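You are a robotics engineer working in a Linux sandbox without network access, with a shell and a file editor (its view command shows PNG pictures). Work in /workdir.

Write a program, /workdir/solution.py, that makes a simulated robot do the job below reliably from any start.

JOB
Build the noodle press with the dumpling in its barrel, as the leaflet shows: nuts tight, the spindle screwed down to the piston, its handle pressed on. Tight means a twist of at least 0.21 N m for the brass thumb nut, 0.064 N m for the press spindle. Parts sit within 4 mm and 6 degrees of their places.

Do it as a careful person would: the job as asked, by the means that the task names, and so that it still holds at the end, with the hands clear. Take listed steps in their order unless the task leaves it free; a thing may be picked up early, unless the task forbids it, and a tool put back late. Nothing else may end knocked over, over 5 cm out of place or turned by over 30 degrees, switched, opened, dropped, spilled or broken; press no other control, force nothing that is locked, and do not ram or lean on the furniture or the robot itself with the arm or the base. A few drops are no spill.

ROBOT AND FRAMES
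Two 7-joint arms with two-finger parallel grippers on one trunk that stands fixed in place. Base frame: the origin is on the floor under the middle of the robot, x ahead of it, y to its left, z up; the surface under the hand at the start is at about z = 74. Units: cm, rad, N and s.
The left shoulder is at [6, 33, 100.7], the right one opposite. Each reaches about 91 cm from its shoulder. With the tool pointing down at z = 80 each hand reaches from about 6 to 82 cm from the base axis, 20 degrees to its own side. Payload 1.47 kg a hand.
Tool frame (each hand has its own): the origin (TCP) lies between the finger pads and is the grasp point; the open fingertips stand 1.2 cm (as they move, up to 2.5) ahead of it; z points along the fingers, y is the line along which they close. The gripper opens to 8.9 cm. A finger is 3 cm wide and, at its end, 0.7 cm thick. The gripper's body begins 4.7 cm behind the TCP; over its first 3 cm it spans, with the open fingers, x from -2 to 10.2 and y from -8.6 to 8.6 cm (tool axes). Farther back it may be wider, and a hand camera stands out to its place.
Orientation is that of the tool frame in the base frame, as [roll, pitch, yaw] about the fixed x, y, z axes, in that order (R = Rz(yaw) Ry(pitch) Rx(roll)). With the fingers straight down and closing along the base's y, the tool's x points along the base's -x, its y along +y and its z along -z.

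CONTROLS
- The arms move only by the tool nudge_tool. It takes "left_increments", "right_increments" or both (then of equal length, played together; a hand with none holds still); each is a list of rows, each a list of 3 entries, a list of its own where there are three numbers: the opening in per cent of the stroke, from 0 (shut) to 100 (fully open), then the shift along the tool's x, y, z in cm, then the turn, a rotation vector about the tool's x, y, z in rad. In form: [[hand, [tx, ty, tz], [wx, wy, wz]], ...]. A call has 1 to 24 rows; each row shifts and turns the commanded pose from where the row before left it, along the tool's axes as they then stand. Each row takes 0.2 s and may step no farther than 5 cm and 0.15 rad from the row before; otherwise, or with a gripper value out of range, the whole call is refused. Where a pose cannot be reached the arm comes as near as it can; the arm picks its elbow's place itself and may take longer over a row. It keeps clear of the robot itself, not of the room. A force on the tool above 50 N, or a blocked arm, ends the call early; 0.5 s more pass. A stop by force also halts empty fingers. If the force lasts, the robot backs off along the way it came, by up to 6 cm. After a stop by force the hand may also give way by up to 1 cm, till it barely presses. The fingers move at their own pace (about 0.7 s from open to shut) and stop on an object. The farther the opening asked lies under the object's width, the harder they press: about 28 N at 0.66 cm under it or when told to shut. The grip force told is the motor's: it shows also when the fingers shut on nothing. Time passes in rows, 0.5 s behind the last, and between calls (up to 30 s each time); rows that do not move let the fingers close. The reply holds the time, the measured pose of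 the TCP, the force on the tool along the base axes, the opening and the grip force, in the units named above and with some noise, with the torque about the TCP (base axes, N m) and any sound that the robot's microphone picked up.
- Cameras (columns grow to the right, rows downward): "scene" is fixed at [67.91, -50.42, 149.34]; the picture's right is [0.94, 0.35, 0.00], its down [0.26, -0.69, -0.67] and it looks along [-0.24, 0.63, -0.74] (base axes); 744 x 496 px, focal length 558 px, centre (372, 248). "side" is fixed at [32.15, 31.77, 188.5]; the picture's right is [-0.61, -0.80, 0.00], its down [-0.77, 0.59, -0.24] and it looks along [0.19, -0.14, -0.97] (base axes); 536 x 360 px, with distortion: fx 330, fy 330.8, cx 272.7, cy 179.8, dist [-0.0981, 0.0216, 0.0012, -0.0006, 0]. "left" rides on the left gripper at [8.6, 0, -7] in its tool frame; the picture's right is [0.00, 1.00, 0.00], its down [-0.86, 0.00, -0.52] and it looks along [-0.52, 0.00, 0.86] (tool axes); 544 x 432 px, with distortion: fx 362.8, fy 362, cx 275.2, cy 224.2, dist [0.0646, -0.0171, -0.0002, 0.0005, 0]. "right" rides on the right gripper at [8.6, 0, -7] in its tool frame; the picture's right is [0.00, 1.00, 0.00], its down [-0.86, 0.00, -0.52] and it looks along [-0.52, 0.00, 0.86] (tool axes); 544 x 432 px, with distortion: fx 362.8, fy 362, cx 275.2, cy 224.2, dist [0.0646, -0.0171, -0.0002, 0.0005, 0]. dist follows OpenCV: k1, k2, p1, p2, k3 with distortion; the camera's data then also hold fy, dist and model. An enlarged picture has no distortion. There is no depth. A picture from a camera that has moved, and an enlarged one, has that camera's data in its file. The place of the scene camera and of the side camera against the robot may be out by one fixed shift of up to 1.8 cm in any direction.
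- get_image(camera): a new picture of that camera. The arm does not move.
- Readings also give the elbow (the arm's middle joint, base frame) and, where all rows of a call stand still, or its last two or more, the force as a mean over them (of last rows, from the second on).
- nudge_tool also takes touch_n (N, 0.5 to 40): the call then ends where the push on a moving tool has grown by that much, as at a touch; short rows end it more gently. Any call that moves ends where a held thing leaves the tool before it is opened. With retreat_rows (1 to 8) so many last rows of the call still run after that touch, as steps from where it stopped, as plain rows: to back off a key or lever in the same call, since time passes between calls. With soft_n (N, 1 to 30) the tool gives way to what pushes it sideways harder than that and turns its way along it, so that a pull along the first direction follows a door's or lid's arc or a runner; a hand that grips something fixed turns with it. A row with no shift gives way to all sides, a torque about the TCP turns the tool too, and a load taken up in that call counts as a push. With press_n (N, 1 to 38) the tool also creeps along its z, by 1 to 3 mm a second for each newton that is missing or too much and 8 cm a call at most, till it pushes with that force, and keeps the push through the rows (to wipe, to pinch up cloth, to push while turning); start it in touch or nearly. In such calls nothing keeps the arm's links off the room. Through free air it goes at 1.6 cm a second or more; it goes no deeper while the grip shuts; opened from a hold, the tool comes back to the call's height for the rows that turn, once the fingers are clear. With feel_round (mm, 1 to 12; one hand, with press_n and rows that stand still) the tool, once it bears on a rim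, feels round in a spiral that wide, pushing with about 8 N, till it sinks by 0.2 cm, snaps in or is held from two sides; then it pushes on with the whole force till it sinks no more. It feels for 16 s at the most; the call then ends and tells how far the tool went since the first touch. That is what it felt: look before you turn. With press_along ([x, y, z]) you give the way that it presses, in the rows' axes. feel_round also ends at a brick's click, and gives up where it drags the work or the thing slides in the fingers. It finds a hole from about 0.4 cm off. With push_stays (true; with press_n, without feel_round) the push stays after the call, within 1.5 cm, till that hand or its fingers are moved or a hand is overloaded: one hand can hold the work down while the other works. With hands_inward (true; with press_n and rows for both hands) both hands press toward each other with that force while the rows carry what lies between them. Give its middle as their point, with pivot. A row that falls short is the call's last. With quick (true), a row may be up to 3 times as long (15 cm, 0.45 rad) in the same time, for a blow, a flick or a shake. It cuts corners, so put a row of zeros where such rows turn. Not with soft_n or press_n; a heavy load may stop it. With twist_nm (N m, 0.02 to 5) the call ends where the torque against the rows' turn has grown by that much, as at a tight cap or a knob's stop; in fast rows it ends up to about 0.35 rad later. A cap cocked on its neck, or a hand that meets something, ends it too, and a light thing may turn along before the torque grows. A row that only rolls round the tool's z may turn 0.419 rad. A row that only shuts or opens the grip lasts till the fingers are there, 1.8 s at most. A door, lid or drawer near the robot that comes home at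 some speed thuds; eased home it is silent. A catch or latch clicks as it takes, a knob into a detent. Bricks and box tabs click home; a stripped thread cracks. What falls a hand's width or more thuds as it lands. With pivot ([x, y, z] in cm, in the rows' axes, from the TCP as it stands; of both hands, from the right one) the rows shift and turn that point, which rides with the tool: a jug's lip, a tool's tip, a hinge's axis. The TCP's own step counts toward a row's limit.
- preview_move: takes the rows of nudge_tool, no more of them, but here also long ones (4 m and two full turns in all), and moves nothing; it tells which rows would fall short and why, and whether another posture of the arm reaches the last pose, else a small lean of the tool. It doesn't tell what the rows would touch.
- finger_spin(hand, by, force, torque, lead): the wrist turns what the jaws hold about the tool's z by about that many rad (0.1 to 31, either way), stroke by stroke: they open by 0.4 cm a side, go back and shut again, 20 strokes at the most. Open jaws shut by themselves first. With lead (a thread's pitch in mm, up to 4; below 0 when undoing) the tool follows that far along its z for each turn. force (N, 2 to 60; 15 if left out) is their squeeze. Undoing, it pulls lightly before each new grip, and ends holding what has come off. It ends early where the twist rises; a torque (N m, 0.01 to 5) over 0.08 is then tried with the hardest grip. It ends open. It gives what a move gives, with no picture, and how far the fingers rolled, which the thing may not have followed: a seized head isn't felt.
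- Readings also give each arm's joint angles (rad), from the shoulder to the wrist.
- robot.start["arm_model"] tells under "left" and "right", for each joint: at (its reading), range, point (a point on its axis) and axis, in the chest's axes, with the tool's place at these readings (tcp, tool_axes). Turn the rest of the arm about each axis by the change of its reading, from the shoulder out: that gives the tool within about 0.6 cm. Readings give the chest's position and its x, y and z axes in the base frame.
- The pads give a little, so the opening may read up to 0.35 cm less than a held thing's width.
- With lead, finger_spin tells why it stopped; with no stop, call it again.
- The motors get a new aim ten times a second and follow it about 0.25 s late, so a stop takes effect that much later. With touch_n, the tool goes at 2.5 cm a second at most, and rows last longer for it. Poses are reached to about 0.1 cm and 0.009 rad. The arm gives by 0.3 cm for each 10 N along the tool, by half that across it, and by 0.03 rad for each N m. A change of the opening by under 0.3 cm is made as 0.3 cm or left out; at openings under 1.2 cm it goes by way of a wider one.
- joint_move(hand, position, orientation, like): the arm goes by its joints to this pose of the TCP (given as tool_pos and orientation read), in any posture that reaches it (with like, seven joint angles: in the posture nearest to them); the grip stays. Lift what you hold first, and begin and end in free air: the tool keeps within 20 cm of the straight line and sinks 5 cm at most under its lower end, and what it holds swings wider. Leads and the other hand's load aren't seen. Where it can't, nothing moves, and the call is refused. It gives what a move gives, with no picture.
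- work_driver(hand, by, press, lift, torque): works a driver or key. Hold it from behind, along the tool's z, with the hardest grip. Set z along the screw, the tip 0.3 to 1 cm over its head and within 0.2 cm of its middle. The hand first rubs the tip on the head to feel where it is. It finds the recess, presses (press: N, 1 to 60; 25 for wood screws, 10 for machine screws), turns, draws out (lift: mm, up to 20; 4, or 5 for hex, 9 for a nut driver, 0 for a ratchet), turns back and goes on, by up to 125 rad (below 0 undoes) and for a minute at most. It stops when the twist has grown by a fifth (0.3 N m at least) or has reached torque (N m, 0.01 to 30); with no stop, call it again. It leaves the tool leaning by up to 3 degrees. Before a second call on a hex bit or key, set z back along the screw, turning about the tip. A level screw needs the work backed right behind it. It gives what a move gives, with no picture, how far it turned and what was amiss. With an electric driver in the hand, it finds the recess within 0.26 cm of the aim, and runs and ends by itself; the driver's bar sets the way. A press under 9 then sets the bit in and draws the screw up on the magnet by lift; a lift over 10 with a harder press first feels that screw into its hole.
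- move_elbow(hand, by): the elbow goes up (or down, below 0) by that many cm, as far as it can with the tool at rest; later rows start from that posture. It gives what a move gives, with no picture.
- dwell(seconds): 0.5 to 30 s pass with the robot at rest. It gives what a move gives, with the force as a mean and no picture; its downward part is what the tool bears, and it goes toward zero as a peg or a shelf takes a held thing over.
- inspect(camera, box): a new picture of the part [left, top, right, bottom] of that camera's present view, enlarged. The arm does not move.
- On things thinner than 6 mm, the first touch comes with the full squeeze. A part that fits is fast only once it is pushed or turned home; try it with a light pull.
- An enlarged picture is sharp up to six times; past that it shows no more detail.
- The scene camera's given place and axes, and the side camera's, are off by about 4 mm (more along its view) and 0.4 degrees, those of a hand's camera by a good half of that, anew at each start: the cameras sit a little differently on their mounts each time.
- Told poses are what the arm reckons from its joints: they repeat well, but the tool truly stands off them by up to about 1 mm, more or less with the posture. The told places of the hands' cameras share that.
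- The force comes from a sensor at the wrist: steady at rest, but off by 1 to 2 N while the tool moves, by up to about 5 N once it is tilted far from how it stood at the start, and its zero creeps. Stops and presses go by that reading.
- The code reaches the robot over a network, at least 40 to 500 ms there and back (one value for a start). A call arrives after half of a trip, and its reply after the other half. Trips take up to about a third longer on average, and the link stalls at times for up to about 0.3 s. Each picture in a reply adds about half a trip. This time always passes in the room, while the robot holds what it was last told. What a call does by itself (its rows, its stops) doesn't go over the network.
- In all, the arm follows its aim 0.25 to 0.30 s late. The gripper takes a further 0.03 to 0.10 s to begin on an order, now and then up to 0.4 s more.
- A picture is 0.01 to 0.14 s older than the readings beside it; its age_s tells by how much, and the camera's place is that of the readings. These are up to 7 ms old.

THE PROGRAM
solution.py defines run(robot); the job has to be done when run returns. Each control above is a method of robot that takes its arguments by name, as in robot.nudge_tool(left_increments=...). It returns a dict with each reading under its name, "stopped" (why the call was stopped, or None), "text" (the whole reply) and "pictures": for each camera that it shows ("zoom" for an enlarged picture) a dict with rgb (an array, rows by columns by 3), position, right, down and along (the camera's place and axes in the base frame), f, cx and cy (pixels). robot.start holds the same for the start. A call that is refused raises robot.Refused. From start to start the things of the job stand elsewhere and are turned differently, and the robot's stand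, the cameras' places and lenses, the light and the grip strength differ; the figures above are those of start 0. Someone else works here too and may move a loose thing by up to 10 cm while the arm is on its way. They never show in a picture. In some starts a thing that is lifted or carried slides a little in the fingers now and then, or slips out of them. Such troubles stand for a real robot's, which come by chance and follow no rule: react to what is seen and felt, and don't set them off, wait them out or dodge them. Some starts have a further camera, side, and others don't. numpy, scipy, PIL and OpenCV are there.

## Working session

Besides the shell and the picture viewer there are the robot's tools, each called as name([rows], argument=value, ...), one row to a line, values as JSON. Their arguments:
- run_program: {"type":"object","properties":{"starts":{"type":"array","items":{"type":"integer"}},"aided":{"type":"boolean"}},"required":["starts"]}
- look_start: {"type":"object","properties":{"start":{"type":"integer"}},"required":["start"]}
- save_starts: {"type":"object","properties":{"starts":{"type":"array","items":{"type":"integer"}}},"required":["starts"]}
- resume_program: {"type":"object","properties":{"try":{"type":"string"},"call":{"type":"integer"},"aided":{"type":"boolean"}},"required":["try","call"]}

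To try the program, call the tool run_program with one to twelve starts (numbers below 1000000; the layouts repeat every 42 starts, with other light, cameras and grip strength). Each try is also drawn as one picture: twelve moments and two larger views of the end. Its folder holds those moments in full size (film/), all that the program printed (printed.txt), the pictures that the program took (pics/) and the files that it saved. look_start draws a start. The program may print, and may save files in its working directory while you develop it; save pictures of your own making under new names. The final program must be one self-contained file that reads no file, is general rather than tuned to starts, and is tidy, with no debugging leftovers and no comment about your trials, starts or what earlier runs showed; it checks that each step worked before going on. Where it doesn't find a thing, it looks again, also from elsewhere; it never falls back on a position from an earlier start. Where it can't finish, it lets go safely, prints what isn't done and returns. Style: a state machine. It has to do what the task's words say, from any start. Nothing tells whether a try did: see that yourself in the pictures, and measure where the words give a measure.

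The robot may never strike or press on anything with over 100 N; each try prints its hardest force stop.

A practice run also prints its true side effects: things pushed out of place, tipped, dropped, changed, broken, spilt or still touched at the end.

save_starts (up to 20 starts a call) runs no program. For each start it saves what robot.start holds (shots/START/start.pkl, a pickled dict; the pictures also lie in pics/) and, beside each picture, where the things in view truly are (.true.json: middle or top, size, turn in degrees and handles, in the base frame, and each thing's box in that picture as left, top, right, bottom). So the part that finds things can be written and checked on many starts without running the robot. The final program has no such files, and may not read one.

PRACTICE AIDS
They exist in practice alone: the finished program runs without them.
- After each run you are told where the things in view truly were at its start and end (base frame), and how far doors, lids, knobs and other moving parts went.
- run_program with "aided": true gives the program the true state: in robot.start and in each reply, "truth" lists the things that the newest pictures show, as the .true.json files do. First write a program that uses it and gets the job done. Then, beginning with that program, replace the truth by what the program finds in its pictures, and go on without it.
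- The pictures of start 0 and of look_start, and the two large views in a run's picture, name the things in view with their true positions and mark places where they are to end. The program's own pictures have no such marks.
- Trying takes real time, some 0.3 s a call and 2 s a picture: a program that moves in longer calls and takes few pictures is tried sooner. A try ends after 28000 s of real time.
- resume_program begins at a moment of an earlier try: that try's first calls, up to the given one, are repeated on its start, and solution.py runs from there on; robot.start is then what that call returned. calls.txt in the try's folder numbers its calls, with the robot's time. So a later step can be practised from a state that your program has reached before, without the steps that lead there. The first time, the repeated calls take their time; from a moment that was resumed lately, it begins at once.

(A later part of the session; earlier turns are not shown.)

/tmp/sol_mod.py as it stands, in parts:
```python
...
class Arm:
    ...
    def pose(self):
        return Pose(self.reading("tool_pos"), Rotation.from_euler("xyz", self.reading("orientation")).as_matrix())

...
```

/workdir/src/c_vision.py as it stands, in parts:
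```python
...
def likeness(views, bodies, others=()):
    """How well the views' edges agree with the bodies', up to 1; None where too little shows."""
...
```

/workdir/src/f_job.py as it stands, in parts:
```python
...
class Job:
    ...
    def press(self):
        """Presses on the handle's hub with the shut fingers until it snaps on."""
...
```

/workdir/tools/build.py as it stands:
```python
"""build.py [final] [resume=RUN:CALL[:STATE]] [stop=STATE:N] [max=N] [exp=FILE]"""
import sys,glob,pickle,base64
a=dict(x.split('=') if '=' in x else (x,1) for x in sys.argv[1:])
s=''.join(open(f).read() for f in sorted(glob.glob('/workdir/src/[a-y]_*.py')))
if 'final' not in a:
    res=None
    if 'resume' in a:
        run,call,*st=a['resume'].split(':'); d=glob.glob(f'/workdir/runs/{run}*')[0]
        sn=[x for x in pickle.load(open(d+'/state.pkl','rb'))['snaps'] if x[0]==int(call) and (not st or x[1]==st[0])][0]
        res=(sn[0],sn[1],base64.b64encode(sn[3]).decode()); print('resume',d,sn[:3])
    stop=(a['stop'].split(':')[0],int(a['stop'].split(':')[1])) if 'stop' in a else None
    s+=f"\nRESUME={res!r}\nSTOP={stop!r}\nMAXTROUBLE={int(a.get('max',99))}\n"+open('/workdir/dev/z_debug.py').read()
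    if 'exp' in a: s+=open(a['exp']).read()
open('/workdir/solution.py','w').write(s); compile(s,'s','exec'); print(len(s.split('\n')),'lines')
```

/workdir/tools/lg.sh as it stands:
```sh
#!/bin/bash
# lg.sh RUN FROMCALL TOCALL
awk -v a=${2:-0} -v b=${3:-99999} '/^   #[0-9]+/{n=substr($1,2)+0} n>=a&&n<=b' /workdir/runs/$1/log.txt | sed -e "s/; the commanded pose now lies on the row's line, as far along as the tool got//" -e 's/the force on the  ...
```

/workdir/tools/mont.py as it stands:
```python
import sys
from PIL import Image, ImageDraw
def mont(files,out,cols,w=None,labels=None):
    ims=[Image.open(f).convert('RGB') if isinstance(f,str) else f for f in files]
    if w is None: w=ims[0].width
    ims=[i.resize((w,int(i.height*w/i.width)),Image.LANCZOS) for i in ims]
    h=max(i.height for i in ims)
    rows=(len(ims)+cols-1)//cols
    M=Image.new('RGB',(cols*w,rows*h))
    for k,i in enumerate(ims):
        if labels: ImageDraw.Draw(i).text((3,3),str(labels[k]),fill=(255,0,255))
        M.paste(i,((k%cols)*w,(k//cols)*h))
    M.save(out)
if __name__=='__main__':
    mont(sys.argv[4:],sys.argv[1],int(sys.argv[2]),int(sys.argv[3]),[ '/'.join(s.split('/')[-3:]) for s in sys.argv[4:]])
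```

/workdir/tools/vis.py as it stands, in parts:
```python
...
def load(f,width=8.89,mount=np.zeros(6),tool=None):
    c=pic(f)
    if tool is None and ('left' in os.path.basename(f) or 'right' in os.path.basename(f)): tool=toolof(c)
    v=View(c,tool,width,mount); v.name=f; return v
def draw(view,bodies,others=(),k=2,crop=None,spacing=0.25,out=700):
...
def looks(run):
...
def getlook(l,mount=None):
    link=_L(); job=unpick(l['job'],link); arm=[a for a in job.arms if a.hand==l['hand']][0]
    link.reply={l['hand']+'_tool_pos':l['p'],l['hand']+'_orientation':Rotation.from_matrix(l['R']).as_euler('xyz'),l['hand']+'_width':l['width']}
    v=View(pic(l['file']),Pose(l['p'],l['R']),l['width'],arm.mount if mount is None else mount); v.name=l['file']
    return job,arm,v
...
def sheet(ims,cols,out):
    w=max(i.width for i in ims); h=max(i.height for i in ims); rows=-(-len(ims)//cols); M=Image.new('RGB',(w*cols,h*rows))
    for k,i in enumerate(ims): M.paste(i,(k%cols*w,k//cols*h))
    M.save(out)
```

```bash
cd /workdir; for r in $(ls runs | grep -E '^03[02]_'); do echo "$r: $(awk '/^GRASP dumpling/{f=1;c=0} f&&/^   #/{c++; if(c>=2&&c<=4){match($0,/ w[0-9.]+ g[-0-9.]+/); printf "%s |", substr($0,RSTART,RLENGTH)} if(c==4){f=0; printf " // "}}' runs/$r/log.txt)"; done
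```

```text
030_start0:  w3.88 g1.3 | w3.88 g1.5 | w3.88 g1.6 | // 
030_start13: 
030_start25:  w3.84 g1.6 | w3.84 g1.9 | w3.84 g1.8 | // 
030_start3:  w3.88 g1.6 | w3.88 g1.5 | w3.88 g1.5 | //  w3.88 g0.2 | w3.88 g0.1 | w3.88 g0.0 | //  w3.84 g0.0 | w3.8 g0.0 | w3.8 g0.1 | //  w3.84 g0.0 | w3.84 g0.1 | w3.84 g0.1 | // 
030_start31: 
030_start7:  w3.89 g1.5 | w3.89 g1.6 | w3.89 g0.9 | // 
032_start1:  w3.71 g11.7 | w3.57 g0.1 | w5.83 g0.1 | //  w3.77 g8.9 | w3.65 g2.4 | w3.65 g3.0 | // 
032_start10:  w3.89 g1.0 | w3.56 g3.3 | w3.56 g4.0 | // 
032_start11:  w3.8 g1.3 | w3.16 g17.4 | w5.84 g0.1 | //  w3.84 g1.3 | w3.68 g4.9 | w3.56 g2.1 | // 
032_start12:  w3.89 g1.6 | w3.6 g3.1 | w3.6 g3.4 | // 
032_start15:  w3.93 g2.5 | w3.69 g3.0 | w3.64 g3.3 | // 
032_start2:  w3.91 g1.9 | w3.65 g3.7 | w3.65 g2.7 | // 
032_start3: 
032_start31:  w3.94 g2.6 | w3.57 g3.8 | w3.57 g4.0 | // 
032_start5: 
032_start6:  w3.87 g1.6 | w3.69 g3.2 | w3.69 g2.6 | // 
032_start8:  w3.91 g1.1 | w3.65 g3.1 | w3.65 g3.0 | // 
032_start9:  w3.86 g1.5 | w3.59 g2.9 | w3.59 g3.2 | // 
```

```bash
cd /workdir; for r in 032_start1 032_start11 032_start10 032_start12; do echo $r; python3 - $r <<'E'
import re,sys
prev={}; out=[]
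for l in open(f'/workdir/runs/{sys.argv[1]}/log.txt'):
    m=re.match(r'\s+#(\d+) \[([\d.]+)\] (\w) (\w+) (\d*) .* w([\d.]+) g([-\d.]+)',l)
    if not m: continue
    n,t,h,c,rows,w,g=m.groups(); w=float(w)
    if c=='nudge' and rows=='1' and h in prev and abs(prev[h]-w)>0.1 and int(n)<330: out.append(f'{h}{prev[h]}>{w}:{g}')
    prev[h]=w
print(' '.join(out))
E
done; tools/lg.sh 032_start1 189 215 | cut -c1-200| sed 's/ q\[[^]]*\]//; s/ t\[[^]]*\]//' | grep -v track
```

```text
032_start1
L8.87>1.57:0.0 L1.57>0.43:25.7 L0.43>1.59:0.0 R8.87>2.99:0.1 R2.99>0.75:28.1 R0.75>2.99:0.0 R2.99>0.81:27.8 R0.81>2.99:0.0 R2.99>0.81:27.7 R0.81>2.99:0.0 L1.59>3.48:0.1 L3.48>2.49:27.7 L2.49>3.48:0.1 L3.48>7.8:0.1 L7.8>6.0:27.8 L6.0>7.77:0.1 R2.99>7.31:0.1 R7.31>5.31:28.0 R5.31>7.28:0.1 R7.28>5.8:0.0 R5.8>3.71:11.7 R3.71>3.57:0.1 R3.57>5.83:0.1 R5.83>8.87:0.1 R8.87>5.8:0.0 R5.8>3.77:8.9 R3.77>3.65:2.4 R3.65>5.8:0.1 L7.77>3.48:0.0 L3.48>1.59:27.9 L1.59>3.51:0.0 L3.51>1.57:28.1 L1.57>3.51:0.0 L3.51>1.57:27.5 L1.57>3.51:0.1 R5.8>3.51:0.1 R3.51>1.51:27.7 R1.51>3.48:0.0 L3.51>4.99:0.2 L4.99>3.39:27.4 L3.39>4.96:0.0
032_start11
L8.88>1.6:0.0 L1.6>0.44:26.2 L0.44>1.6:0.2 R8.88>3.0:0.1 R3.0>0.8:28.0 R0.8>3.0:0.0 R3.0>0.8:28.4 R0.8>3.0:0.1 R3.0>0.76:27.5 R0.76>3.0:0.1 L1.6>3.48:0.0 L3.48>2.48:27.8 L2.48>3.48:0.1 L3.48>7.84:0.0 L7.84>6.0:28.2 L6.0>7.76:0.0 R3.0>7.32:0.0 R7.32>5.32:27.8 R5.32>7.28:0.1 R7.28>5.8:0.1 R5.8>3.8:1.3 R3.8>3.16:17.4 R3.16>5.84:0.1 R5.84>8.88:0.1 R8.88>5.8:0.0 R5.8>3.84:1.3 R3.84>3.68:4.9 R3.56>5.76:0.1 L7.76>3.48:0.1 L3.48>1.6:28.0 L1.6>3.52:0.0 L3.52>1.56:28.4 L1.56>3.52:0.1 L3.52>1.56:28.1 L1.56>3.52:0.0 R5.76>3.48:0.0 R3.48>1.52:27.4 R1.52>3.48:0.0 L3.52>5.0:0.0 L5.0>3.4:27.9 L3.4>4.96:0.1 L4.96>4.36:0.1
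032_start10
L8.88>1.57:0.1 L1.57>0.43:25.9 L0.43>1.59:0.1 L1.59>3.0:0.1 L3.0>0.81:27.6 L0.81>3.0:0.1 L3.0>0.81:28.2 L0.81>3.0:0.0 L3.0>0.81:27.3 L0.81>3.0:0.0 L3.0>3.51:0.1 L3.51>2.48:27.9 L2.48>3.43:0.1 L3.43>7.75:0.0 L7.75>5.99:27.4 L5.99>7.75:0.0 L7.75>7.24:0.0 L7.24>5.37:28.7 L5.37>7.32:0.1 L7.32>5.83:0.0 L5.83>3.89:1.0 L3.89>3.56:3.3 L3.56>5.81:0.1 L5.83>3.51:0.1 L3.51>1.57:27.7 L1.57>3.48:0.2 L3.48>1.57:28.0 L1.57>3.51:0.1 L3.51>1.57:28.0 L1.57>3.51:0.0 L3.51>1.57:27.9 L1.57>3.51:0.0 L3.51>5.0:0.1 L5.0>3.4:27.9 L3.4>4.97:0.1 L4.97>4.35:0.0 L4.35>2.81:27.7 L2.81>4.4:0.0 L4.4>2.81:27.7 L2.81>4.4:0.1
032_start12
L8.87>1.57:0.0 L1.57>0.43:26.4 L0.4>1.6:0.1 L1.6>3.01:0.0 L3.01>0.76:27.8 L0.76>3.01:0.1 L3.01>0.79:27.9 L0.79>3.01:0.1 R8.87>2.95:0.1 R2.95>0.79:27.8 R0.79>3.01:0.0 L3.01>3.53:0.0 L3.53>2.48:27.5 L2.48>3.44:0.0 L3.44>7.79:0.1 L7.79>6.05:28.2 L6.05>7.76:0.0 R3.01>7.24:0.1 R7.27>5.33:27.5 R5.33>7.27:0.1 L7.76>5.76:0.1 L5.76>3.89:1.6 L3.89>3.6:3.1 L3.6>5.76:0.1 L5.76>3.47:0.0 R7.27>8.87:0.1 L3.47>1.6:27.8 L1.6>3.53:0.0 L3.53>1.57:27.8 L1.57>3.47:0.0 L3.47>1.57:27.9 L1.51>3.47:0.0 R8.87>3.47:0.1 R3.47>1.51:28.4
 TRUE rice dumpling [43.7, -33.0, 76.1] -90.0 0 [74.4, 77.8]
GRASP dumpling call 189 t 445 
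 #190 [448.2] R nudge 10 {touch_n: 7} p[43.78 -33.43 78.84] f[0.5 0.2 0.] w5.8 g0.1 
 #191 [449.4] R nudge 1 p[43.76 -33.42 78.85] f[0.4 0.2 0.3] w3.71 g11.7 
 #192 [451.3] R nudge 1 p[43.78 -33.43 78.87] f[0.5 0.2 -0.3] w3.57 g0.1 
TROUBLE it is not in the fingers
RECOVER dumpling call 192 t 451 
 #193 [452.6] R nudge 1 p[43.73 -33.42 78.84] f[0.5 0.3 -0.1] w5.83 g0.1 
 #194 [454.1] R nudge 3 p[44.05 -34.47 82.84] f[0.3 0. -0.1] w5.83 g0.1 
SEARCH dumpling call 194 t 454 
 #195 [455.6] R nudge 1 p[44.05 -34.46 82.82] f[0.2 0.1 -0.1] w8.87 g0.1 
 #196 [458.3] R nudge 9 p[46.41 -25.82 105.21] f[0.7 0. -0.4] w8.87 g0.1 
 TRUE rice dumpling [43.6, -33.0, 76.1] -88.0 0 [74.4, 77.8]
 #198 [463.6] R nudge 20 p[46.33 -40.45 105.06] f[0.8 -0.1 -0.3] w8.87 g0.0 
 TRUE rice dumpling [43.6, -33.0, 76.1] -88.0 0 [74.4, 77.8]
 #200 [467.8] R nudge 14 p[40.52 -32.99 104.02] f[1.9 -1.1 -0.6] w8.87 g0.1 
 TRUE rice dumpling [43.6, -33.0, 76.1] -88.0 0 [74.4, 77.8]
CHOOSE dumpling call 201 t 468 
REACH dumpling call 201 t 468 right lean 0 facing 0->60 
 #202 [470.4] R nudge 1 p[40.53 -33. 104.01] f[1.9 -1.1 -0.5] w5.8 g0.0 
 #203 [472.7] R nudge 7 p[43.69 -33.05 85.68] f[0.5 0. 0.] w5.8 g0.0 
 TRUE rice dumpling [43.6, -33.0, 76.1] -88.0 0 [74.4, 77.8]
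 #205 [474.8] R nudge 3 p[43.52 -33.12 82.7] f[0.6 0.1 0.] w5.8 g0.1 
 TRUE rice dumpling [43.6, -33.0, 76.1] -88.0 0 [74.4, 77.8]
GRASP dumpling call 206 t 475 
 #207 [478.3] R nudge 10 {touch_n: 7} p[43.56 -33.03 78.49] f[0.6 0.1 -0.1] w5.8 g0.1 
 #208 [479.5] R nudge 1 p[43.58 -33.06 78.54] f[0.4 0.6 1.1] w3.77 g8.9 
 #209 [480.6] R nudge 1 p[43.57 -33.05 78.49] f[0.5 0.1 0.] w3.65 g2.4 
 #210 [482.4] R nudge 5 p[43.54 -33.07 82.06] f[0.4 0.1 -0.7] w3.65 g3.0 
ALIGN dumpling call 210 t 482 
 #211 [486.9] R nudge 16 p[58.81 8.38 100.27] f[0.4 0. -0.7] w3.65 g2.9 
 TRUE rice dumpling [58.9, 8.4, 97.9] -28.0 0 [96.2, 99.6]
 fit barrel d[-0.02 -0.01 -0.] r[0. 0. -0.] -> [56.25 9.91 83.6] top [56.25 9.91 89.78] yaw -0.3 like 0.76
 #213 [492.6] R nudge 18 {touch_n: 7} p[56.46 10.04 94.83] f[0.5 0. -0.4] w3.65 g3.0 
 TRUE rice dumpling [56.5, 10.1, 92.4] -28.0 0 [90.7, 94.1]
 fit barrel d[0.03 -0.01 0.] r[0. 0. 0.] -> [56.31 9.89 83.6] top [56.31 9.89 89.78] yaw -0.6 like 0.7
SEAT dumpling call 214 t 493 
 #215 [495.1] R nudge 2 {touch_n: 7} p[56.53 10.11 94.49] f[0.7 0. -0.8] w3.65 g3.1 
```

```bash
cd /workdir; n=$(grep -n "^GRASP dumpling" runs/030_start3/log.txt | head -1 | cut -d: -f1); sed -n "$n,$((n+32))p" runs/030_start3/log.txt | sed 's/ q\[[^]]*\]//; s/ t\[[^]]*\]//; s/  */ /g' | grep -v "get_i" | cut -c1-170; for r in $(ls runs | grep -E '^03[02]_'); do grep -h "^REACH dumpling" runs/$r/log.txt | head -1 | sed "s/^/$r /"; done; grep -n "dumpling" /tmp/src_030/*.py | cut -c1-200
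```

```text
GRASP dumpling call 188 t 409 
 #189 [412.6] L nudge 10 {'touch_n': 7} p[ 48.31 -18.18 78.48] f[ 0.1 -0.1 0.2] w5.78 g0.1 
 #190 [414.5] L nudge 1 p[ 48.32 -18.19 78.53] f[ 0.2 -0.4 0.6] w3.88 g1.6 stopped in row 1 (left hand): the held thing left the tool; the commanded pose is now the measu
 #191 [415.8] L dwell {'seconds': 0.5} p[ 48.31 -18.19 78.53] f[ 0.1 -0.3 0.5] w3.88 g1.5 
 #192 [417.2] L dwell {'seconds': 0.5} p[ 48.31 -18.19 78.53] f[ 0.1 -0.4 0.3] w3.88 g1.5 
 #193 [418.5] L dwell {'seconds': 0.5} p[ 48.32 -18.19 78.53] f[ 0. -0.3 0.4] w3.88 g1.3 
 #194 [419.8] L dwell {'seconds': 0.5} p[ 48.32 -18.19 78.53] f[ 0. -0.5 0.5] w3.88 g0.9 
 #195 [421.6] L nudge 1 p[ 48.33 -18.19 78.57] f[-0.1 0. 0.4] w3.61 g1.5 stopped in row 1 (left hand): the held thing left the tool; the commanded pose is now the measure
 #196 [422.9] L dwell {'seconds': 0.5} p[ 48.33 -18.19 78.58] f[ 0. -0.3 0. ] w3.61 g0.8 
 #197 [424.2] L dwell {'seconds': 0.5} p[ 48.33 -18.19 78.58] f[ 0.2 -0.1 0.1] w3.61 g1.6 
 #198 [425.6] L dwell {'seconds': 0.5} p[ 48.33 -18.19 78.58] f[-0.2 -0.3 0.1] w3.61 g1.8 
 #199 [426.9] L dwell {'seconds': 0.5} p[ 48.33 -18.19 78.58] f[ 0.2 -0.2 0.3] w3.61 g1.6 
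 #200 [427.9] L nudge 1 p[ 48.33 -18.19 78.62] f[ 0.1 -0.1 0.7] w3.08 g23.5 
 #201 [429.2] L dwell {'seconds': 0.5} p[ 48.32 -18.19 78.58] f[ 0. -0.3 0.1] w3.27 g1.7 
 #202 [430.6] L dwell {'seconds': 0.5} p[ 48.33 -18.19 78.58] f[-0.2 0. -0.3] w3.27 g1.4 
 #203 [432.0] L dwell {'seconds': 0.5} p[ 48.33 -18.2 78.58] f[ 0.1 -0.4 -0.4] w3.27 g1.5 
 #204 [433.3] L dwell {'seconds': 0.5} p[ 48.33 -18.2 78.58] f[ 0.3 -0.2 -0.4] w3.27 g1.7 
TROUBLE it is not in the fingers
RECOVER dumpling call 204 t 433 
 #205 [434.8] L nudge 1 p[ 48.33 -18.2 78.58] f[ 0. -0.4 0.2] w5.78 g0.0 
 #206 [436.5] L nudge 4 p[ 48.31 -18.14 83.54] f[ 0. -0.3 -0.3] w5.78 g0.0 
SEARCH dumpling call 206 t 436 
 #207 [442.0] L nudge 23 p[ 43.96 58.98 110.03] f[ 0.4 -0.3 0.3] w5.78 g0.0 
 #208 [446.7] R nudge 19 p[ 48.4 -11.03 103.3 ] f[-0.4 -0.4 -0.7] w3.0 g0.0 
 TRUE rice dumpling [48.5, -18.1, 76.1] -93.0 0 [74.4, 77.8]
 #210 [452.0] R nudge 20 p[ 52.93 -23.74 103.3 ] f[-0.3 -0.4 -0.7] w3.0 g0.1 
 TRUE rice dumpling [48.5, -18.1, 76.1] -93.0 0 [74.4, 77.8]
 #212 [456.2] R nudge 14 p[ 45.27 -19.17 101.98] f[-0.1 -0.6 -0.6] w3.0 g0.0 
 TRUE rice dumpling [48.5, -18.1, 76.1] -93.0 0 [74.4, 77.8]
CHOOSE dumpling call 213 t 456 
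030_start0 REACH dumpling call 179 t 341 left lean 0 facing 345->0 
030_start25 REACH dumpling call 196 t 367 right lean 30 facing 285->60 
030_start3 REACH dumpling call 181 t 397 left lean 0 facing 345->0 
030_start7 REACH dumpling call 174 t 314 left lean 0 facing 345->0 
032_start1 REACH dumpling call 181 t 426 right lean 15 facing 105->60 
032_start10 REACH dumpling call 174 t 357 left lean 0 facing 345->0 
032_start11 REACH dumpling call 180 t 413 right lean 0 facing 0->60 
032_start12 REACH dumpling call 214 t 491 left lean 0 facing 345->0 
032_start15 REACH dumpling call 198 t 443 left lean 15 facing 315->300 
032_start2 REACH dumpling call 181 t 399 left lean 15 facing 315->300 
032_start31 REACH dumpling call 202 t 424 right lean 0 facing 0->60 
032_start6 REACH dumpling call 175 t 380 right lean 0 facing 0->60 
032_start8 REACH dumpling call 184 t 400 left lean 15 facing 330->300 
032_start9 REACH dumpling call 177 t 422 left lean 0 facing 345->0 
/tmp/src_030/b_parts.py:35:    "dumpling": Shape(
/tmp/src_030/b_parts.py:107:    Step("dumpling", "barrel", 14.2, 1.6, 4.2, 5.8, 1.8, (0, 15, -15, 30), push=0),
/tmp/src_030/c_vision.py:322:        found.append((score if kind != "dumpling" or is_pale(seeing, body) else 0.0, body))
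/tmp/src_030/f_job.py:130:        for kinds, reach in ((("foot", "dish", "plate", "cup", "barrel", "dumpling", "piston", "yoke", "nut"), 0.7),
/tmp/src_030/f_job.py:197:        if step.kind == "dumpling":
/tmp/src_030/f_job.py:209:        """Closes the fingers by steps until they hold the dumpling without denting it."""
/tmp/src_030/f_job.py:312:        if self.step.kind == "dumpling":
```

```bash
cd /workdir; sed -n 60,90p tools/vis.py; grep -h "dumpling" runs/032_start{8,15,11}/printed.txt; for r in $(ls runs | grep -E '^032_'); do awk '/^ALIGN dumpling/{f=1} /^SEAT dumpling/{f=0} f&&/TRUE|track dumpling/' runs/$r/log.txt | sed 's/  */ /g; s/ r\[[^]]*\]//; s/yaw [-0-9.]*//; s/rice dumpling//; s/track dumpling//' | tr '\n' ' ' | sed "s/^/$r/"; echo; done | cut -c1-330
```

```text
    G=lambda:[Group([b],[.1,.1,0,0,0,0.02*bool(b.shape.period)] if b.kind!='handle' else [1,1,0,0,0,.05]) for b in B]
    ml=fit(L,G(),0.6,mount_play=MP); mr=fit(R,G(),0.6,mount_play=MP)
    fit(L+R,G(),0.3)
    return B,L,R,ml,mr
import io,zlib
class _L: pass
def unpick(b,link=None):
    class U(pickle.Unpickler):
        def persistent_load(s,i): return getattr(S,i[1]) if i[0]=='c' else link if i[0]=='l' else None if i[0]=='n' else STEPS[i[1]]
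    return U(io.BytesIO(zlib.decompress(b))).load()
def looks(run):
    d=glob.glob(f'/workdir/runs/{run}*')[0]; out={}
    L=pickle.load(open(d+'/state.pkl','rb'))['looks']
    F=sorted([f for f in glob.glob(d+'/pics/*.png') if not os.path.basename(f).startswith('000')],key=lambda f:int(os.path.basename(f).split('_')[0]))
    for l in L:
        best=[f for f in F if f.endswith(l['hand']+'.png')]
        if 'pos' not in globals().setdefault('_POS',{}).get(d,{}):
            _POS[d]={'pos':{f:np.array(json.load(open(f.replace('.png','.json')))['position']) for f in F}}
        cam=l['p']+l['R']@CAMERA
        k=l['pic']-1+len(F)-L[-1]['pic']
        l['file']=min(best,key=lambda f:norm(_POS[d]['pos'][f]-cam)+0.02*abs(F.index(f)-k)); out[l['n']]=l
    return out
def getlook(l,mount=None):
    link=_L(); job=unpick(l['job'],link); arm=[a for a in job.arms if a.hand==l['hand']][0]
    link.reply={l['hand']+'_tool_pos':l['p'],l['hand']+'_orientation':Rotation.from_matrix(l['R']).as_euler('xyz'),l['hand']+'_width':l['width']}
    v=View(pic(l['file']),Pose(l['p'],l['R']),l['width'],arm.mount if mount is None else mount); v.name=l['file']
    return job,arm,v
def bright(im,g=0.55): return Image.fromarray((255*(np.array(im)/255.)**g).astype(np.uint8))
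def sheet(ims,cols,out):
    w=max(i.width for i in ims); h=max(i.height for i in ims); rows=-(-len(ims)//cols); M=Image.new('RGB',(w*cols,h*rows))
    for k,i in enumerate(ims): M.paste(i,(k%cols*w,k//cols*h))
  jump dumpling [ 0.33 -0.51 -0.05] in ALIGN (call 199)
  jump dumpling [ 0.41 -0.58 -0.03] in ALIGN (call 213)
dumpling: it is not in the fingers
  jump dumpling [-0.07 -0.09 -0.52] in ALIGN (call 210)
032_start1 TRUE  [58.9, 8.4, 97.9] -28.0 0 [96.2, 99.6]   d[-0.16 -0.1 -0. ] -> [58.62 8.27 96.18]  like 0.53  TRUE  [56.5, 10.1, 92.4] -28.0 0 [90.7, 94.1]   d[-0.06 -0.09 -0.19] -> [56.22 9.84 90.54]  like 0.59 
032_start10 TRUE  [48.9, 25.8, 95.0] -73.0 0 [93.3, 96.7]   d[-0.08 0.08 -0.01] -> [48.83 25.89 93.36]  like 0.44  TRUE  [52.2, 25.7, 92.4] -74.0 0 [90.7, 94.1]   d[-0.09 0.04 -0. ] -> [52. 25.82 90.72]  like 0.52 
032_start11 TRUE  [53.9, 7.5, 98.0] -133.0 0 [96.3, 99.7]   d[-0.01 -0.11 -0.03] -> [53.74 7.23 96.29]  like 0.29  TRUE  [55.3, 10.1, 92.4] -132.0 0 [90.7, 94.2]   d[-0.07 -0.09 -0.52] -> [55.08 9.73 90.22]  like 0.59 
032_start12 TRUE  [48.1, 15.0, 95.0] -76.0 0 [93.3, 96.7]   d[ 0.04 0.03 -0.01] -> [48.24 14.98 93.28]  like 0.34  TRUE  [51.3, 15.1, 92.4] -76.0 0 [90.7, 94.1]   d[-0.1 0. -0. ] -> [51.29 15.07 90.76]  like 0.49 
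032_start15 TRUE  [59.9, 17.4, 98.0] -105.0 0 [96.3, 99.7]   d[ 0.09 0.01 -0. ] -> [59.91 17.42 96.29]  like 0.43  TRUE  [61.0, 14.9, 92.4] -105.0 0 [90.6, 94.1]   d[ 0.41 -0.58 -0.03] -> [61.42 14.34 90.62]  like 0.61 
032_start2 TRUE  [59.5, 17.5, 98.0] -105.0 0 [96.3, 99.7]   d[-0.06 0.02 -0.02] -> [59.49 17.55 96.28]  like 0.41  TRUE  [61.5, 14.9, 92.3] -105.0 0 [90.6, 94.0]   d[-0.05 -0.01 -0. ] -> [61.38 14.94 90.62]  like 0.64 

032_start31 TRUE  [54.0, 8.6, 97.9] -28.0 0 [96.2, 99.7]   d[-0.01 -0.03 -0. ] -> [53.9 8.46 96.32]  like 0.41  TRUE  [51.2, 10.0, 92.3] -27.0 0 [90.6, 94.0]   d[-0.03 -0.03 0. ] -> [51.14 9.83 90.6 ]  like 0.62 

032_start6 TRUE  [52.3, 7.6, 97.9] -123.0 0 [96.2, 99.6]   d[-0.01 -0.06 -0.22] -> [52.27 7.51 96.16]  like 0.42  TRUE  [54.0, 10.1, 92.5] -122.0 0 [90.8, 94.2]   d[-0.1 -0.08 -0.02] -> [53.87 9.97 90.61]  like 0.70 
032_start8 TRUE  [52.0, 16.2, 94.9] -119.0 0 [93.2, 96.6]   d[-0.06 -0.04 -0.01] -> [51.97 16.15 93.19]  like 0.37  TRUE  [56.4, 15.1, 92.4] -120.0 0 [90.7, 94.1]   d[ 0.33 -0.51 -0.05] -> [56.67 14.49 90.62]  like 0.60 
032_start9 TRUE  [43.4, 20.0, 95.0] -76.0 0 [93.3, 96.7]   d[ 0.03 -0.12 -0.02] -> [43.51 19.78 93.25]  like 0.55  TRUE  [46.3, 20.1, 92.4] -75.0 0 [90.7, 94.1]   d[-0.08 -0.03 -0. ] -> [46.39 19.86 90.67]  like 0.50 
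```

```bash
cd /workdir; cat > /tmp/a.py <<'E'
import sys; sys.path.insert(0,'/workdir/tools')
from vis import *
ims=[]
for run,n in (('032_start8',199),('032_start15',213),('032_start11',210),('032_start11',208)):
    L=looks(run+'/'); l=L[n]; job,arm,v=getlook(l)
    b=arm.load
    ims.append(draw(v,[b],job.scene.press,crop=True,out=420))
    print(run,n,b.pose.p,likeness([v],[b],job.scene.press))
sheet(ims,4,'/tmp/o.png')
E
python3 /tmp/a.py; tools/lg.sh 032_start8 199 210 | sed 's/ q\[[^]]*\]//; s/ t\[[^]]*\]//' | cut -c1-150
```

```text
 TRUE rice dumpling [56.4, 15.1, 92.4] -120.0 0 [90.7, 94.1]
 track dumpling d[0.33 -0.51 -0.05] r[0.23 0.1 0.] -> [56.67 14.49 90.62] yaw -29.9 like 0.60
 track foot+ d[-0.04 0.02 -0.] r[0. 0. -0.16] -> [56.23 15.09 74.] yaw -0.0 like 0.72
 fit barrel d[0.04 -0.02 -0.] r[0. 0. -0.] -> [56.3 15.12 83.6] top [56.3 15.12 89.78] yaw -0.0 like 0.71
SEAT dumpling call 199 t 433 
 #200 [435.4] L nudge 2 {touch_n: 7} p[55.8 16.14 94.9] f[-0.2 0.1 0.1] w3.65 g2.6 
 #201 [438.8] L nudge 16 {touch_n: 5} p[55.84 16.12 93.57] f[1. -1.7 2.1] w3.65 g2.6 stopped in row 15 : the held thing left the tool
 #202 [441.3] L nudge 9 {touch_n: 4} p[55.85 16.19 92.69] f[0. -1.8 1.] w3.6 g2.4 
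 gap -0.04
RELEASE dumpling call 202 t 441 
 #203 [442.5] L nudge 1 p[55.84 16.17 92.67] f[-0.4 -0.1 0.4] w5.81 g0.0 
 #204 [443.8] L nudge 3 p[55.25 17.15 96.62] f[-0.1 -0.1 0.2] w5.81 g0.0 
CHECK dumpling call 204 t 444 
 TRUE rice dumpling [56.3, 14.9, 85.3] -124.0 0 [83.6, 87.0]
 #206 [445.9] L nudge 5 p[54.5 18.09 105.88] f[-0.5 0. 0.9] w5.81 g0.1 
 TRUE rice dumpling [56.3, 14.9, 85.3] -124.0 0 [83.6, 87.0]
 track foot+ d[0.06 0.01 -0.] r[0. 0. 0.25] -> [56.29 15.1 74.] yaw 0.2 like 0.74
 fit dumpling d[0.09 -0.16 -0.11] r[0.28 -0.23 0.] -> [56.44 14.97 83.49] top [56.43 14.95 86.89] yaw 0.2 like 0.82
CHOOSE piston call 207 t 446 
REACH piston call 207 t 446 left lean 0 facing 315->0 
 #208 [448.9] L nudge 1 p[54.51 18.09 105.85] f[-0.5 0. 1.] w3.53 g0.1 
 #209 [452.4] L nudge 13 p[49.08 -18.39 87.51] f[-0.1 0.2 0.1] w3.53 g0.1 
 TRUE press piston [49.2, -18.5, 77.0] -90.0 0 [74.4, 79.6]
 track piston d[0.02 -0.01 0.] r[0. 0. 0.] -> [49.29 -18.41 74.4] yaw 0.0 like 0.82Traceback (most recent call last):
  File "/tmp/a.py", line 5, in <module>
    L=looks(run+'/'); l=L[n]; job,arm,v=getlook(l)
  File "/workdir/tools/vis.py", line 72, in looks
    L=pickle.load(open(d+'/state.pkl','rb'))['looks']
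                  ~~~~^^^^^^^^^^^^^^^^^^^^^
NotADirectoryError: [Errno 20] Not a directory: '/workdir/runs/032_start8/state.pkl/state.pkl'
```

View /tmp/o.png

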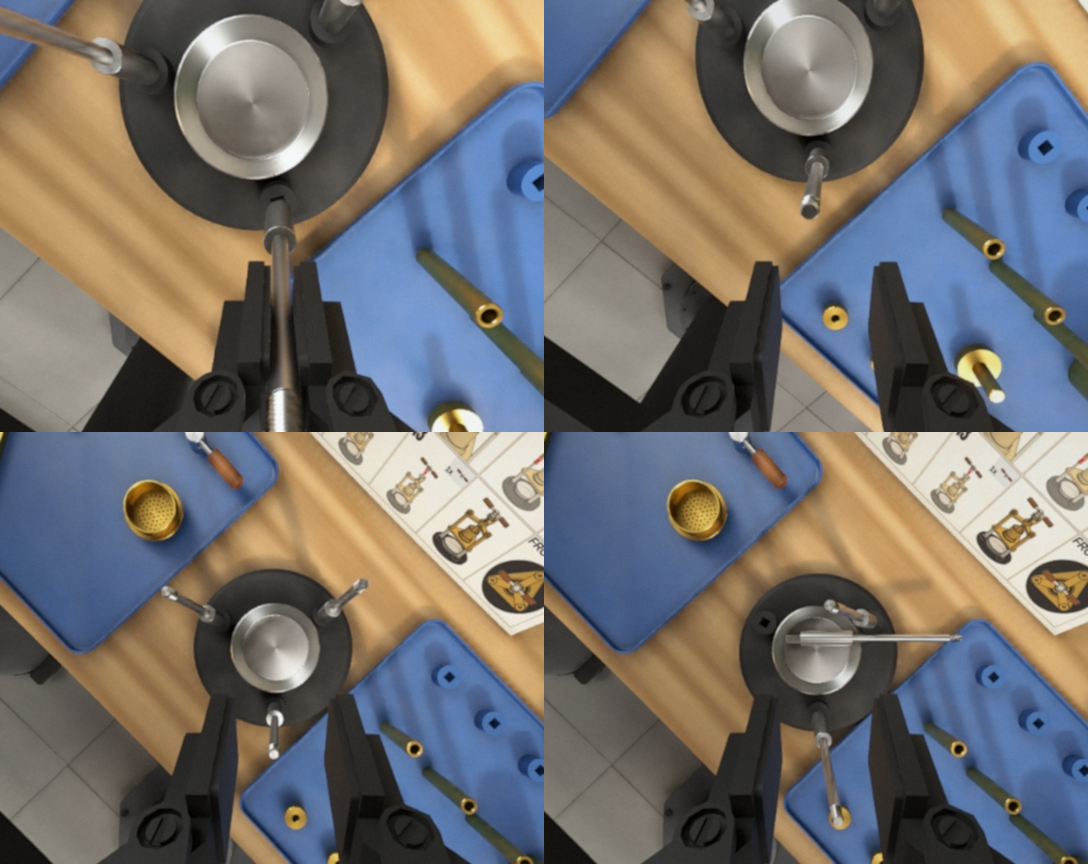

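```bash
cd /workdir; sed -i "s#d=glob.glob(f'/workdir/runs/{run}\*')\[0\]; out={}#d=f'/workdir/runs/{run}'; out={}#" tools/vis.py; sed -i "s#d=glob.glob(f'/workdir/runs/{run}\*')\[0\]#d=f'/workdir/runs/{run}'#" tools/build.py; sed -i "s#looks(run+'/')#looks(run)#" /tmp/a.py; python3 /tmp/a.py
```

```text
032_start8 199 [56.344 14.998 90.674] 0.5133323138038566
032_start15 213 [61.014 14.929 90.65 ] 0.5269704231252887
032_start11 210 [55.151  9.817 90.746] 0.49191264730344547
032_start11 208 [53.749  7.344 96.32 ] 0.21278339053865514
```

View /tmp/o.png

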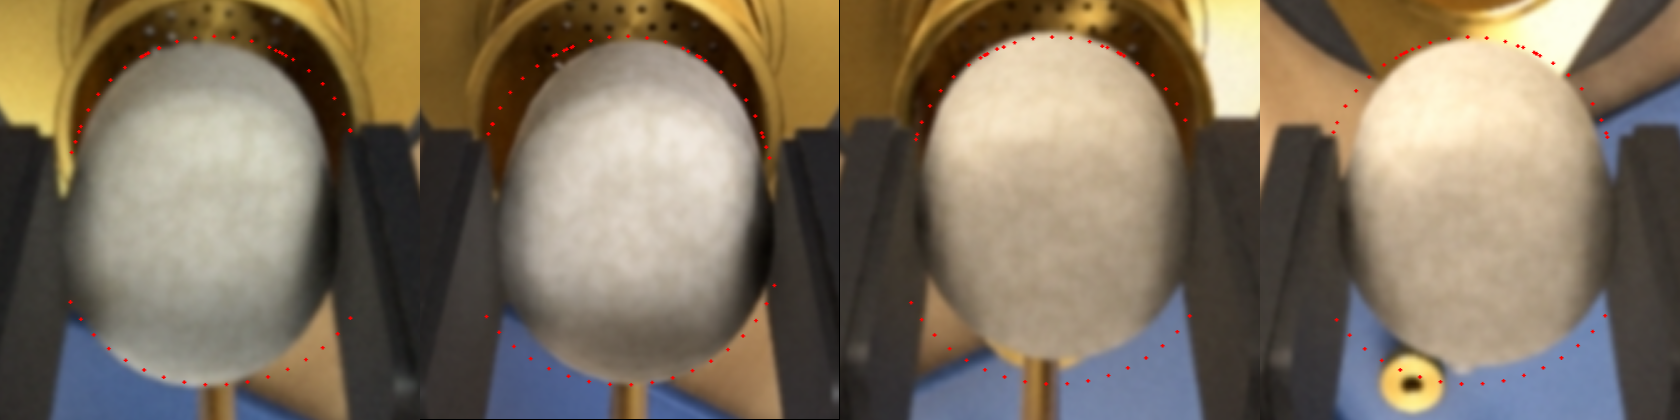

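```bash
cd /workdir; tools/lg.sh 032_start5 33 52 | sed 's/ q\[[^]]*\]//; s/ t\[[^]]*\]//' | cut -c1-170; cat > /tmp/dish.py <<'E'
import pickle,sys,glob,re,numpy as np
for d in sorted(glob.glob('/workdir/runs/03[023]_*')):
    L=pickle.load(open(d+'/state.pkl','rb'))['looks']; out=[]
    for l in L:
        T={t['name'].split()[-1]:t for t in l['truth']}
        if 'dish' in T and 'foot' in T and l['state'] in('ALIGN','CHECK'):
            o=np.array(T['dish']['centre'])-T['foot']['centre']
            if np.hypot(*o[:2])<1.5: out.append((l['state'][0],*o.round(1).tolist(),T['dish']['tilt']))
            if l['state']=='CHECK': break
    log=open(d+'/log.txt').read()
    m=re.findall(r'fit dish d(\[[^]]*\])',log); r=re.findall(r'REACH dish.* t \d+ (.*)',log)
    print(d[-11:],out[-2:],m[-1:],r[-1])
E
python3 /tmp/dish.py | sed "s/'//g; s/  */ /g"
```

```text
 TRUE catch dish [45.6, 45.7, 75.2] -89.0 0 [74.4, 76.1]
 track dish d[-0.03 -0.03 0.] r[0. 0. 0.] -> [45.45 45.49 74.4] yaw 0.0 like 0.87
GRASP dish call 33 t 94 
 #34 [96.0] L nudge 8 {touch_n: 7} p[46.95 51.01 77.51] f[-0.3 -0.4 0.3] w1.56 g0.1 
 #35 [97.3] L nudge 1 p[46.95 51.02 77.52] f[-0.3 -0.6 0.3] w0.44 g26.2 
 #36 [98.9] L nudge 5 p[46.97 51.03 81.03] f[-0.3 -0.5 -0.4] w0.44 g26.7 
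ALIGN dish call 36 t 99 
 #37 [101.6] L nudge 9 p[57.31 28.81 85.61] f[-0.2 -0.3 -0.3] w0.44 g25.4 
 TRUE catch dish [57.5, 23.1, 83.5] -74.0 2 [82.4, 84.5]
 track dish d[-0.08 -0.17 0.1] r[1.06 -1.02 0.72] -> [57.34 22.86 82.64] yaw 16.9 like 0.79
 track foot d[-0.04 -0.14 -0.] r[0. 0. 0.02] -> [57.29 25.33 74.] yaw 0.9 like 0.66
 #39 [107.0] L nudge 21 {touch_n: 7} p[57.44 31.42 79.79] f[-0.2 -0.5 -0.3] w0.44 g25.9 
 TRUE catch dish [57.5, 25.7, 77.7] -75.0 1 [76.8, 78.6]
 track dish d[-0.01 -0.12 -0.12] r[0.6 0.7 -0.53] -> [57.25 25.31 76.8] yaw 15.0 like 0.86
 track foot d[0.01 -0.03 -0.] r[0. 0. -0.15] -> [57.29 25.3 74.] yaw 0.8 like 0.71
SEAT dish call 40 t 107 
 #41 [108.6] L nudge 2 {touch_n: 7} p[57.34 31.48 79.43] f[-0.1 -0.3 0.] w0.44 g25.8 
 #42 [111.9] L nudge 13 {touch_n: 5} p[57.42 31.47 78.32] f[-0.3 -0.5 1.1] w0.44 g26.1 
 #43 [113.2] L nudge 8 {touch_n: 4} p[57.36 31.53 78.26] f[-0.2 -0.6 0.6] w0.44 g25.8 stopped in row 4 : TOUCH
 gap -0.04
RELEASE dish call 43 t 113 
 #44 [114.2] L nudge 1 p[57.35 31.53 78.26] f[-0.3 -0.5 0.1] w1.61 g0.0 
 #45 [115.4] L nudge 3 p[57.38 33.53 80.8] f[-0.2 -0.5 0.] w1.61 g0.1 
CHECK dish call 45 t 115 
 TRUE catch dish [57.5, 25.8, 76.2] -74.0 0 [75.4, 77.1]
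 #47 [118.5] L nudge 11 p[68.29 31.87 94.74] f[-0.2 -0.1 0.1] w1.61 g0.1 
 TRUE catch dish [57.5, 25.8, 76.2] -74.0 0 [75.4, 77.1]
 track foot+ d[-0. 0.02 -0.] r[0. 0. -0.08] -> [57.29 25.32 74.] yaw 0.7 like 0.74
 fit dish d[0.09 0.32 0.15] r[-0.25 0.61 0.] -> [57.38 25.64 75.55] top [57.4 25.65 77.25] yaw 0.7 like 0.9
TROUBLE it is not in its place
RECOVER dish call 48 t 118 
SEARCH dish call 48 t 118 
 #49 [120.9] L nudge 1 p[68.29 31.88 94.75] f[-0.1 -0.2 0.2] w8.88 g0.0 
 #50 [123.4] L nudge 9 p[61.11 32.65 105.2] f[-0.1 -0.1 0.] w8.88 g0.0 
 TRUE catch dish [57.5, 25.8, 76.2] -74.0 0 [75.4, 77.1]
 #52 [128.2] L nudge 20 p[59.07 17.93 105.2] f[-0.2 -0.2 -0.1] w8.88 g0.1 
/030_start0 [(A, 0.0, 0.4, 2.4, 1), (C, 0.2, 0.4, 0.8, 2)] [[0.15 0.38 0.15]] left lean 1 facing 345->0 
030_start13 [(A, 0.1, 0.0, 2.0, 3), (C, 0.1, 0.0, 0.6, 0)] [[ 0.01 -0. 0.05]] left lean 1 facing 345->0 
030_start25 [(A, 0.1, 0.3, 2.2, 1), (C, 0.0, 0.3, 0.6, 0)] [[0.06 0.23 0.1 ]] left lean 1 facing 345->0 
/030_start3 [(A, 0.1, 0.3, 2.2, 1), (C, 0.1, 0.3, 0.6, 0)] [[0.09 0.31 0.11]] left lean 1 facing 345->0 Traceback (most recent call last):
  File "/tmp/dish.py", line 12, in <module>
    print(d[-11:],out[-2:],m[-1:],r[-1])
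                                  ~^^^^
IndexError: list index out of range
```

```bash
cd /workdir; sed -i 's/r\[-1\])/r[-1:])/' /tmp/dish.py; python3 /tmp/dish.py | sed "s/'//g; s/  */ /g; s/left lean/L/; s/right lean/R/" | tail -26; cat > /tmp/a.py <<'E'
import sys; sys.path.insert(0,'/workdir/tools')
from vis import *
ims=[]
for run,n in (('032_start5',40),('032_start5',46),('032_start5',48)):
    L=looks(run); l=L[n]; job,arm,v=getlook(l)
    T={t['name'].split()[-1]:t for t in l['truth']}
    b=job.part
    ims.append(draw(v,[b,job.scene.press[0]],[],crop=True,out=560))
sheet(ims,3,'/tmp/o.png')
E
python3 /tmp/a.py
```

```text
030_start31 [] [] []
/030_start7 [(A, 0.1, 0.3, 2.2, 1), (C, 0.1, 0.3, 0.6, 0)] [[0.06 0.26 0.04]] [L 1 facing 345->0 ]
/032_start1 [(A, 0.1, 0.0, 2.0, 1), (C, 0.0, 0.0, 0.6, 0)] [[0.08 0.04 0.15]] [L 1 facing 345->345 ]
032_start10 [(A, 0.1, -0.1, 2.1, 1), (C, 0.0, 0.1, 0.6, 0)] [[0.06 0.19 0.14]] [L 1 facing 345->0 ]
032_start11 [(A, 0.0, -0.1, 2.0, 1), (C, -0.1, 0.0, 0.6, 0)] [[0.01 0.11 0.16]] [L 1 facing 345->345 ]
032_start12 [(A, 0.0, 0.1, 2.1, 1), (C, 0.0, 0.1, 0.6, 0)] [[-0. 0.08 0.09]] [L 1 facing 345->345 ]
032_start15 [(A, -0.1, -0.2, 2.1, 1), (C, -0.1, 0.0, 0.6, 0)] [[-0.02 -0.02 0.08]] [L -1 facing 15->0 ]
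/032_start2 [(A, 0.0, 0.0, 2.2, 1), (C, 0.0, 0.0, 0.6, 0)] [[-0.01 0.07 0.11]] [L 1 facing 345->0 ]
/032_start3 [(A, 0.0, 0.0, 2.1, 0), (C, 0.0, 0.1, 0.6, 0)] [[-0.01 0.13 0.12]] [L 1 facing 345->0 ]
032_start31 [(A, -0.1, -0.1, 2.1, 1), (C, 0.0, -0.1, 0.6, 0)] [[-0.02 -0.02 0.06]] [L 1 facing 345->345 ]
/032_start5 [(A, 0.0, 0.2, 2.1, 1), (C, 0.0, 0.3, 0.6, 0)] [[0.09 0.32 0.15]] [L 1 facing 345->0 ]
/032_start6 [(A, 0.0, 0.0, 2.1, 1), (C, 0.0, 0.0, 0.6, 0)] [[-0.01 0.05 0.09]] [L 1 facing 345->345 ]
/032_start8 [(A, 0.0, 0.1, 2.1, 1), (C, 0.0, 0.0, 0.6, 0)] [[-0.02 -0.03 -0. ]] [L 1 facing 345->0 ]
/032_start9 [(A, 0.1, 0.1, 2.1, 1), (C, 0.0, 0.0, 0.6, 0)] [[-0. 0.01 0.05]] [L 1 facing 345->0 ]
/033_start0 [(A, 0.1, 0.0, 2.1, 1), (C, -0.1, 0.1, 0.6, 0)] [[-0.04 0.13 0.09]] [L 1 facing 345->0 ]
/033_start1 [(A, 0.0, 0.0, 2.0, 1), (C, 0.0, 0.1, 0.6, 0)] [[0.01 0.14 0.18]] [L 1 facing 345->345 ]
033_start10 [(A, 0.1, 0.0, 2.0, 1), (C, 0.0, 0.0, 0.6, 0)] [[0.01 0.1 0.14]] [L 1 facing 345->0 ]
033_start11 [(A, 0.0, 0.0, 2.1, 1), (C, -0.1, -0.1, 0.6, 0)] [[0.02 0.1 0.18]] [L 1 facing 345->345 ]
033_start13 [(A, 0.1, 0.0, 2.2, 1), (C, 0.0, 0.1, 0.6, 0)] [[-0.02 0.1 0.08]] [L 1 facing 345->0 ]
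/033_start2 [(A, 0.2, 0.1, 2.0, 2), (C, 0.1, 0.1, 0.6, 0)] [[ 0.02 -0.01 -0.01]] [L 1 facing 345->0 ]
/033_start3 [(A, 0.1, 0.0, 2.2, 1), (C, 0.0, 0.1, 0.6, 0)] [[-0.02 0.04 0.02]] [L -1 facing 135->0 ]
/033_start5 [(A, 0.0, 0.1, 2.1, 0), (C, 0.0, 0.0, 0.6, 0)] [[0. 0.07 0.09]] [L 1 facing 345->0 ]
/033_start6 [(A, 0.0, 0.1, 2.1, 1), (C, 0.0, 0.0, 0.6, 0)] [[-0. 0.04 0.08]] [L 1 facing 345->345 ]
/033_start7 [(A, 0.0, 0.1, 2.1, 1), (C, 0.0, 0.0, 0.6, 0)] [[0.07 0.07 0.12]] [L 1 facing 345->0 ]
/033_start8 [(A, 0.0, 0.1, 2.1, 1), (C, 0.0, 0.1, 0.6, 0)] [[ 0.02 0.06 -0. ]] [L 1 facing 345->0 ]
/033_start9 [(A, 0.1, 0.1, 2.2, 1), (C, 0.1, 0.0, 0.6, 0)] [[0.06 0.05 0.07]] [L 1 facing 345->0 ]
```

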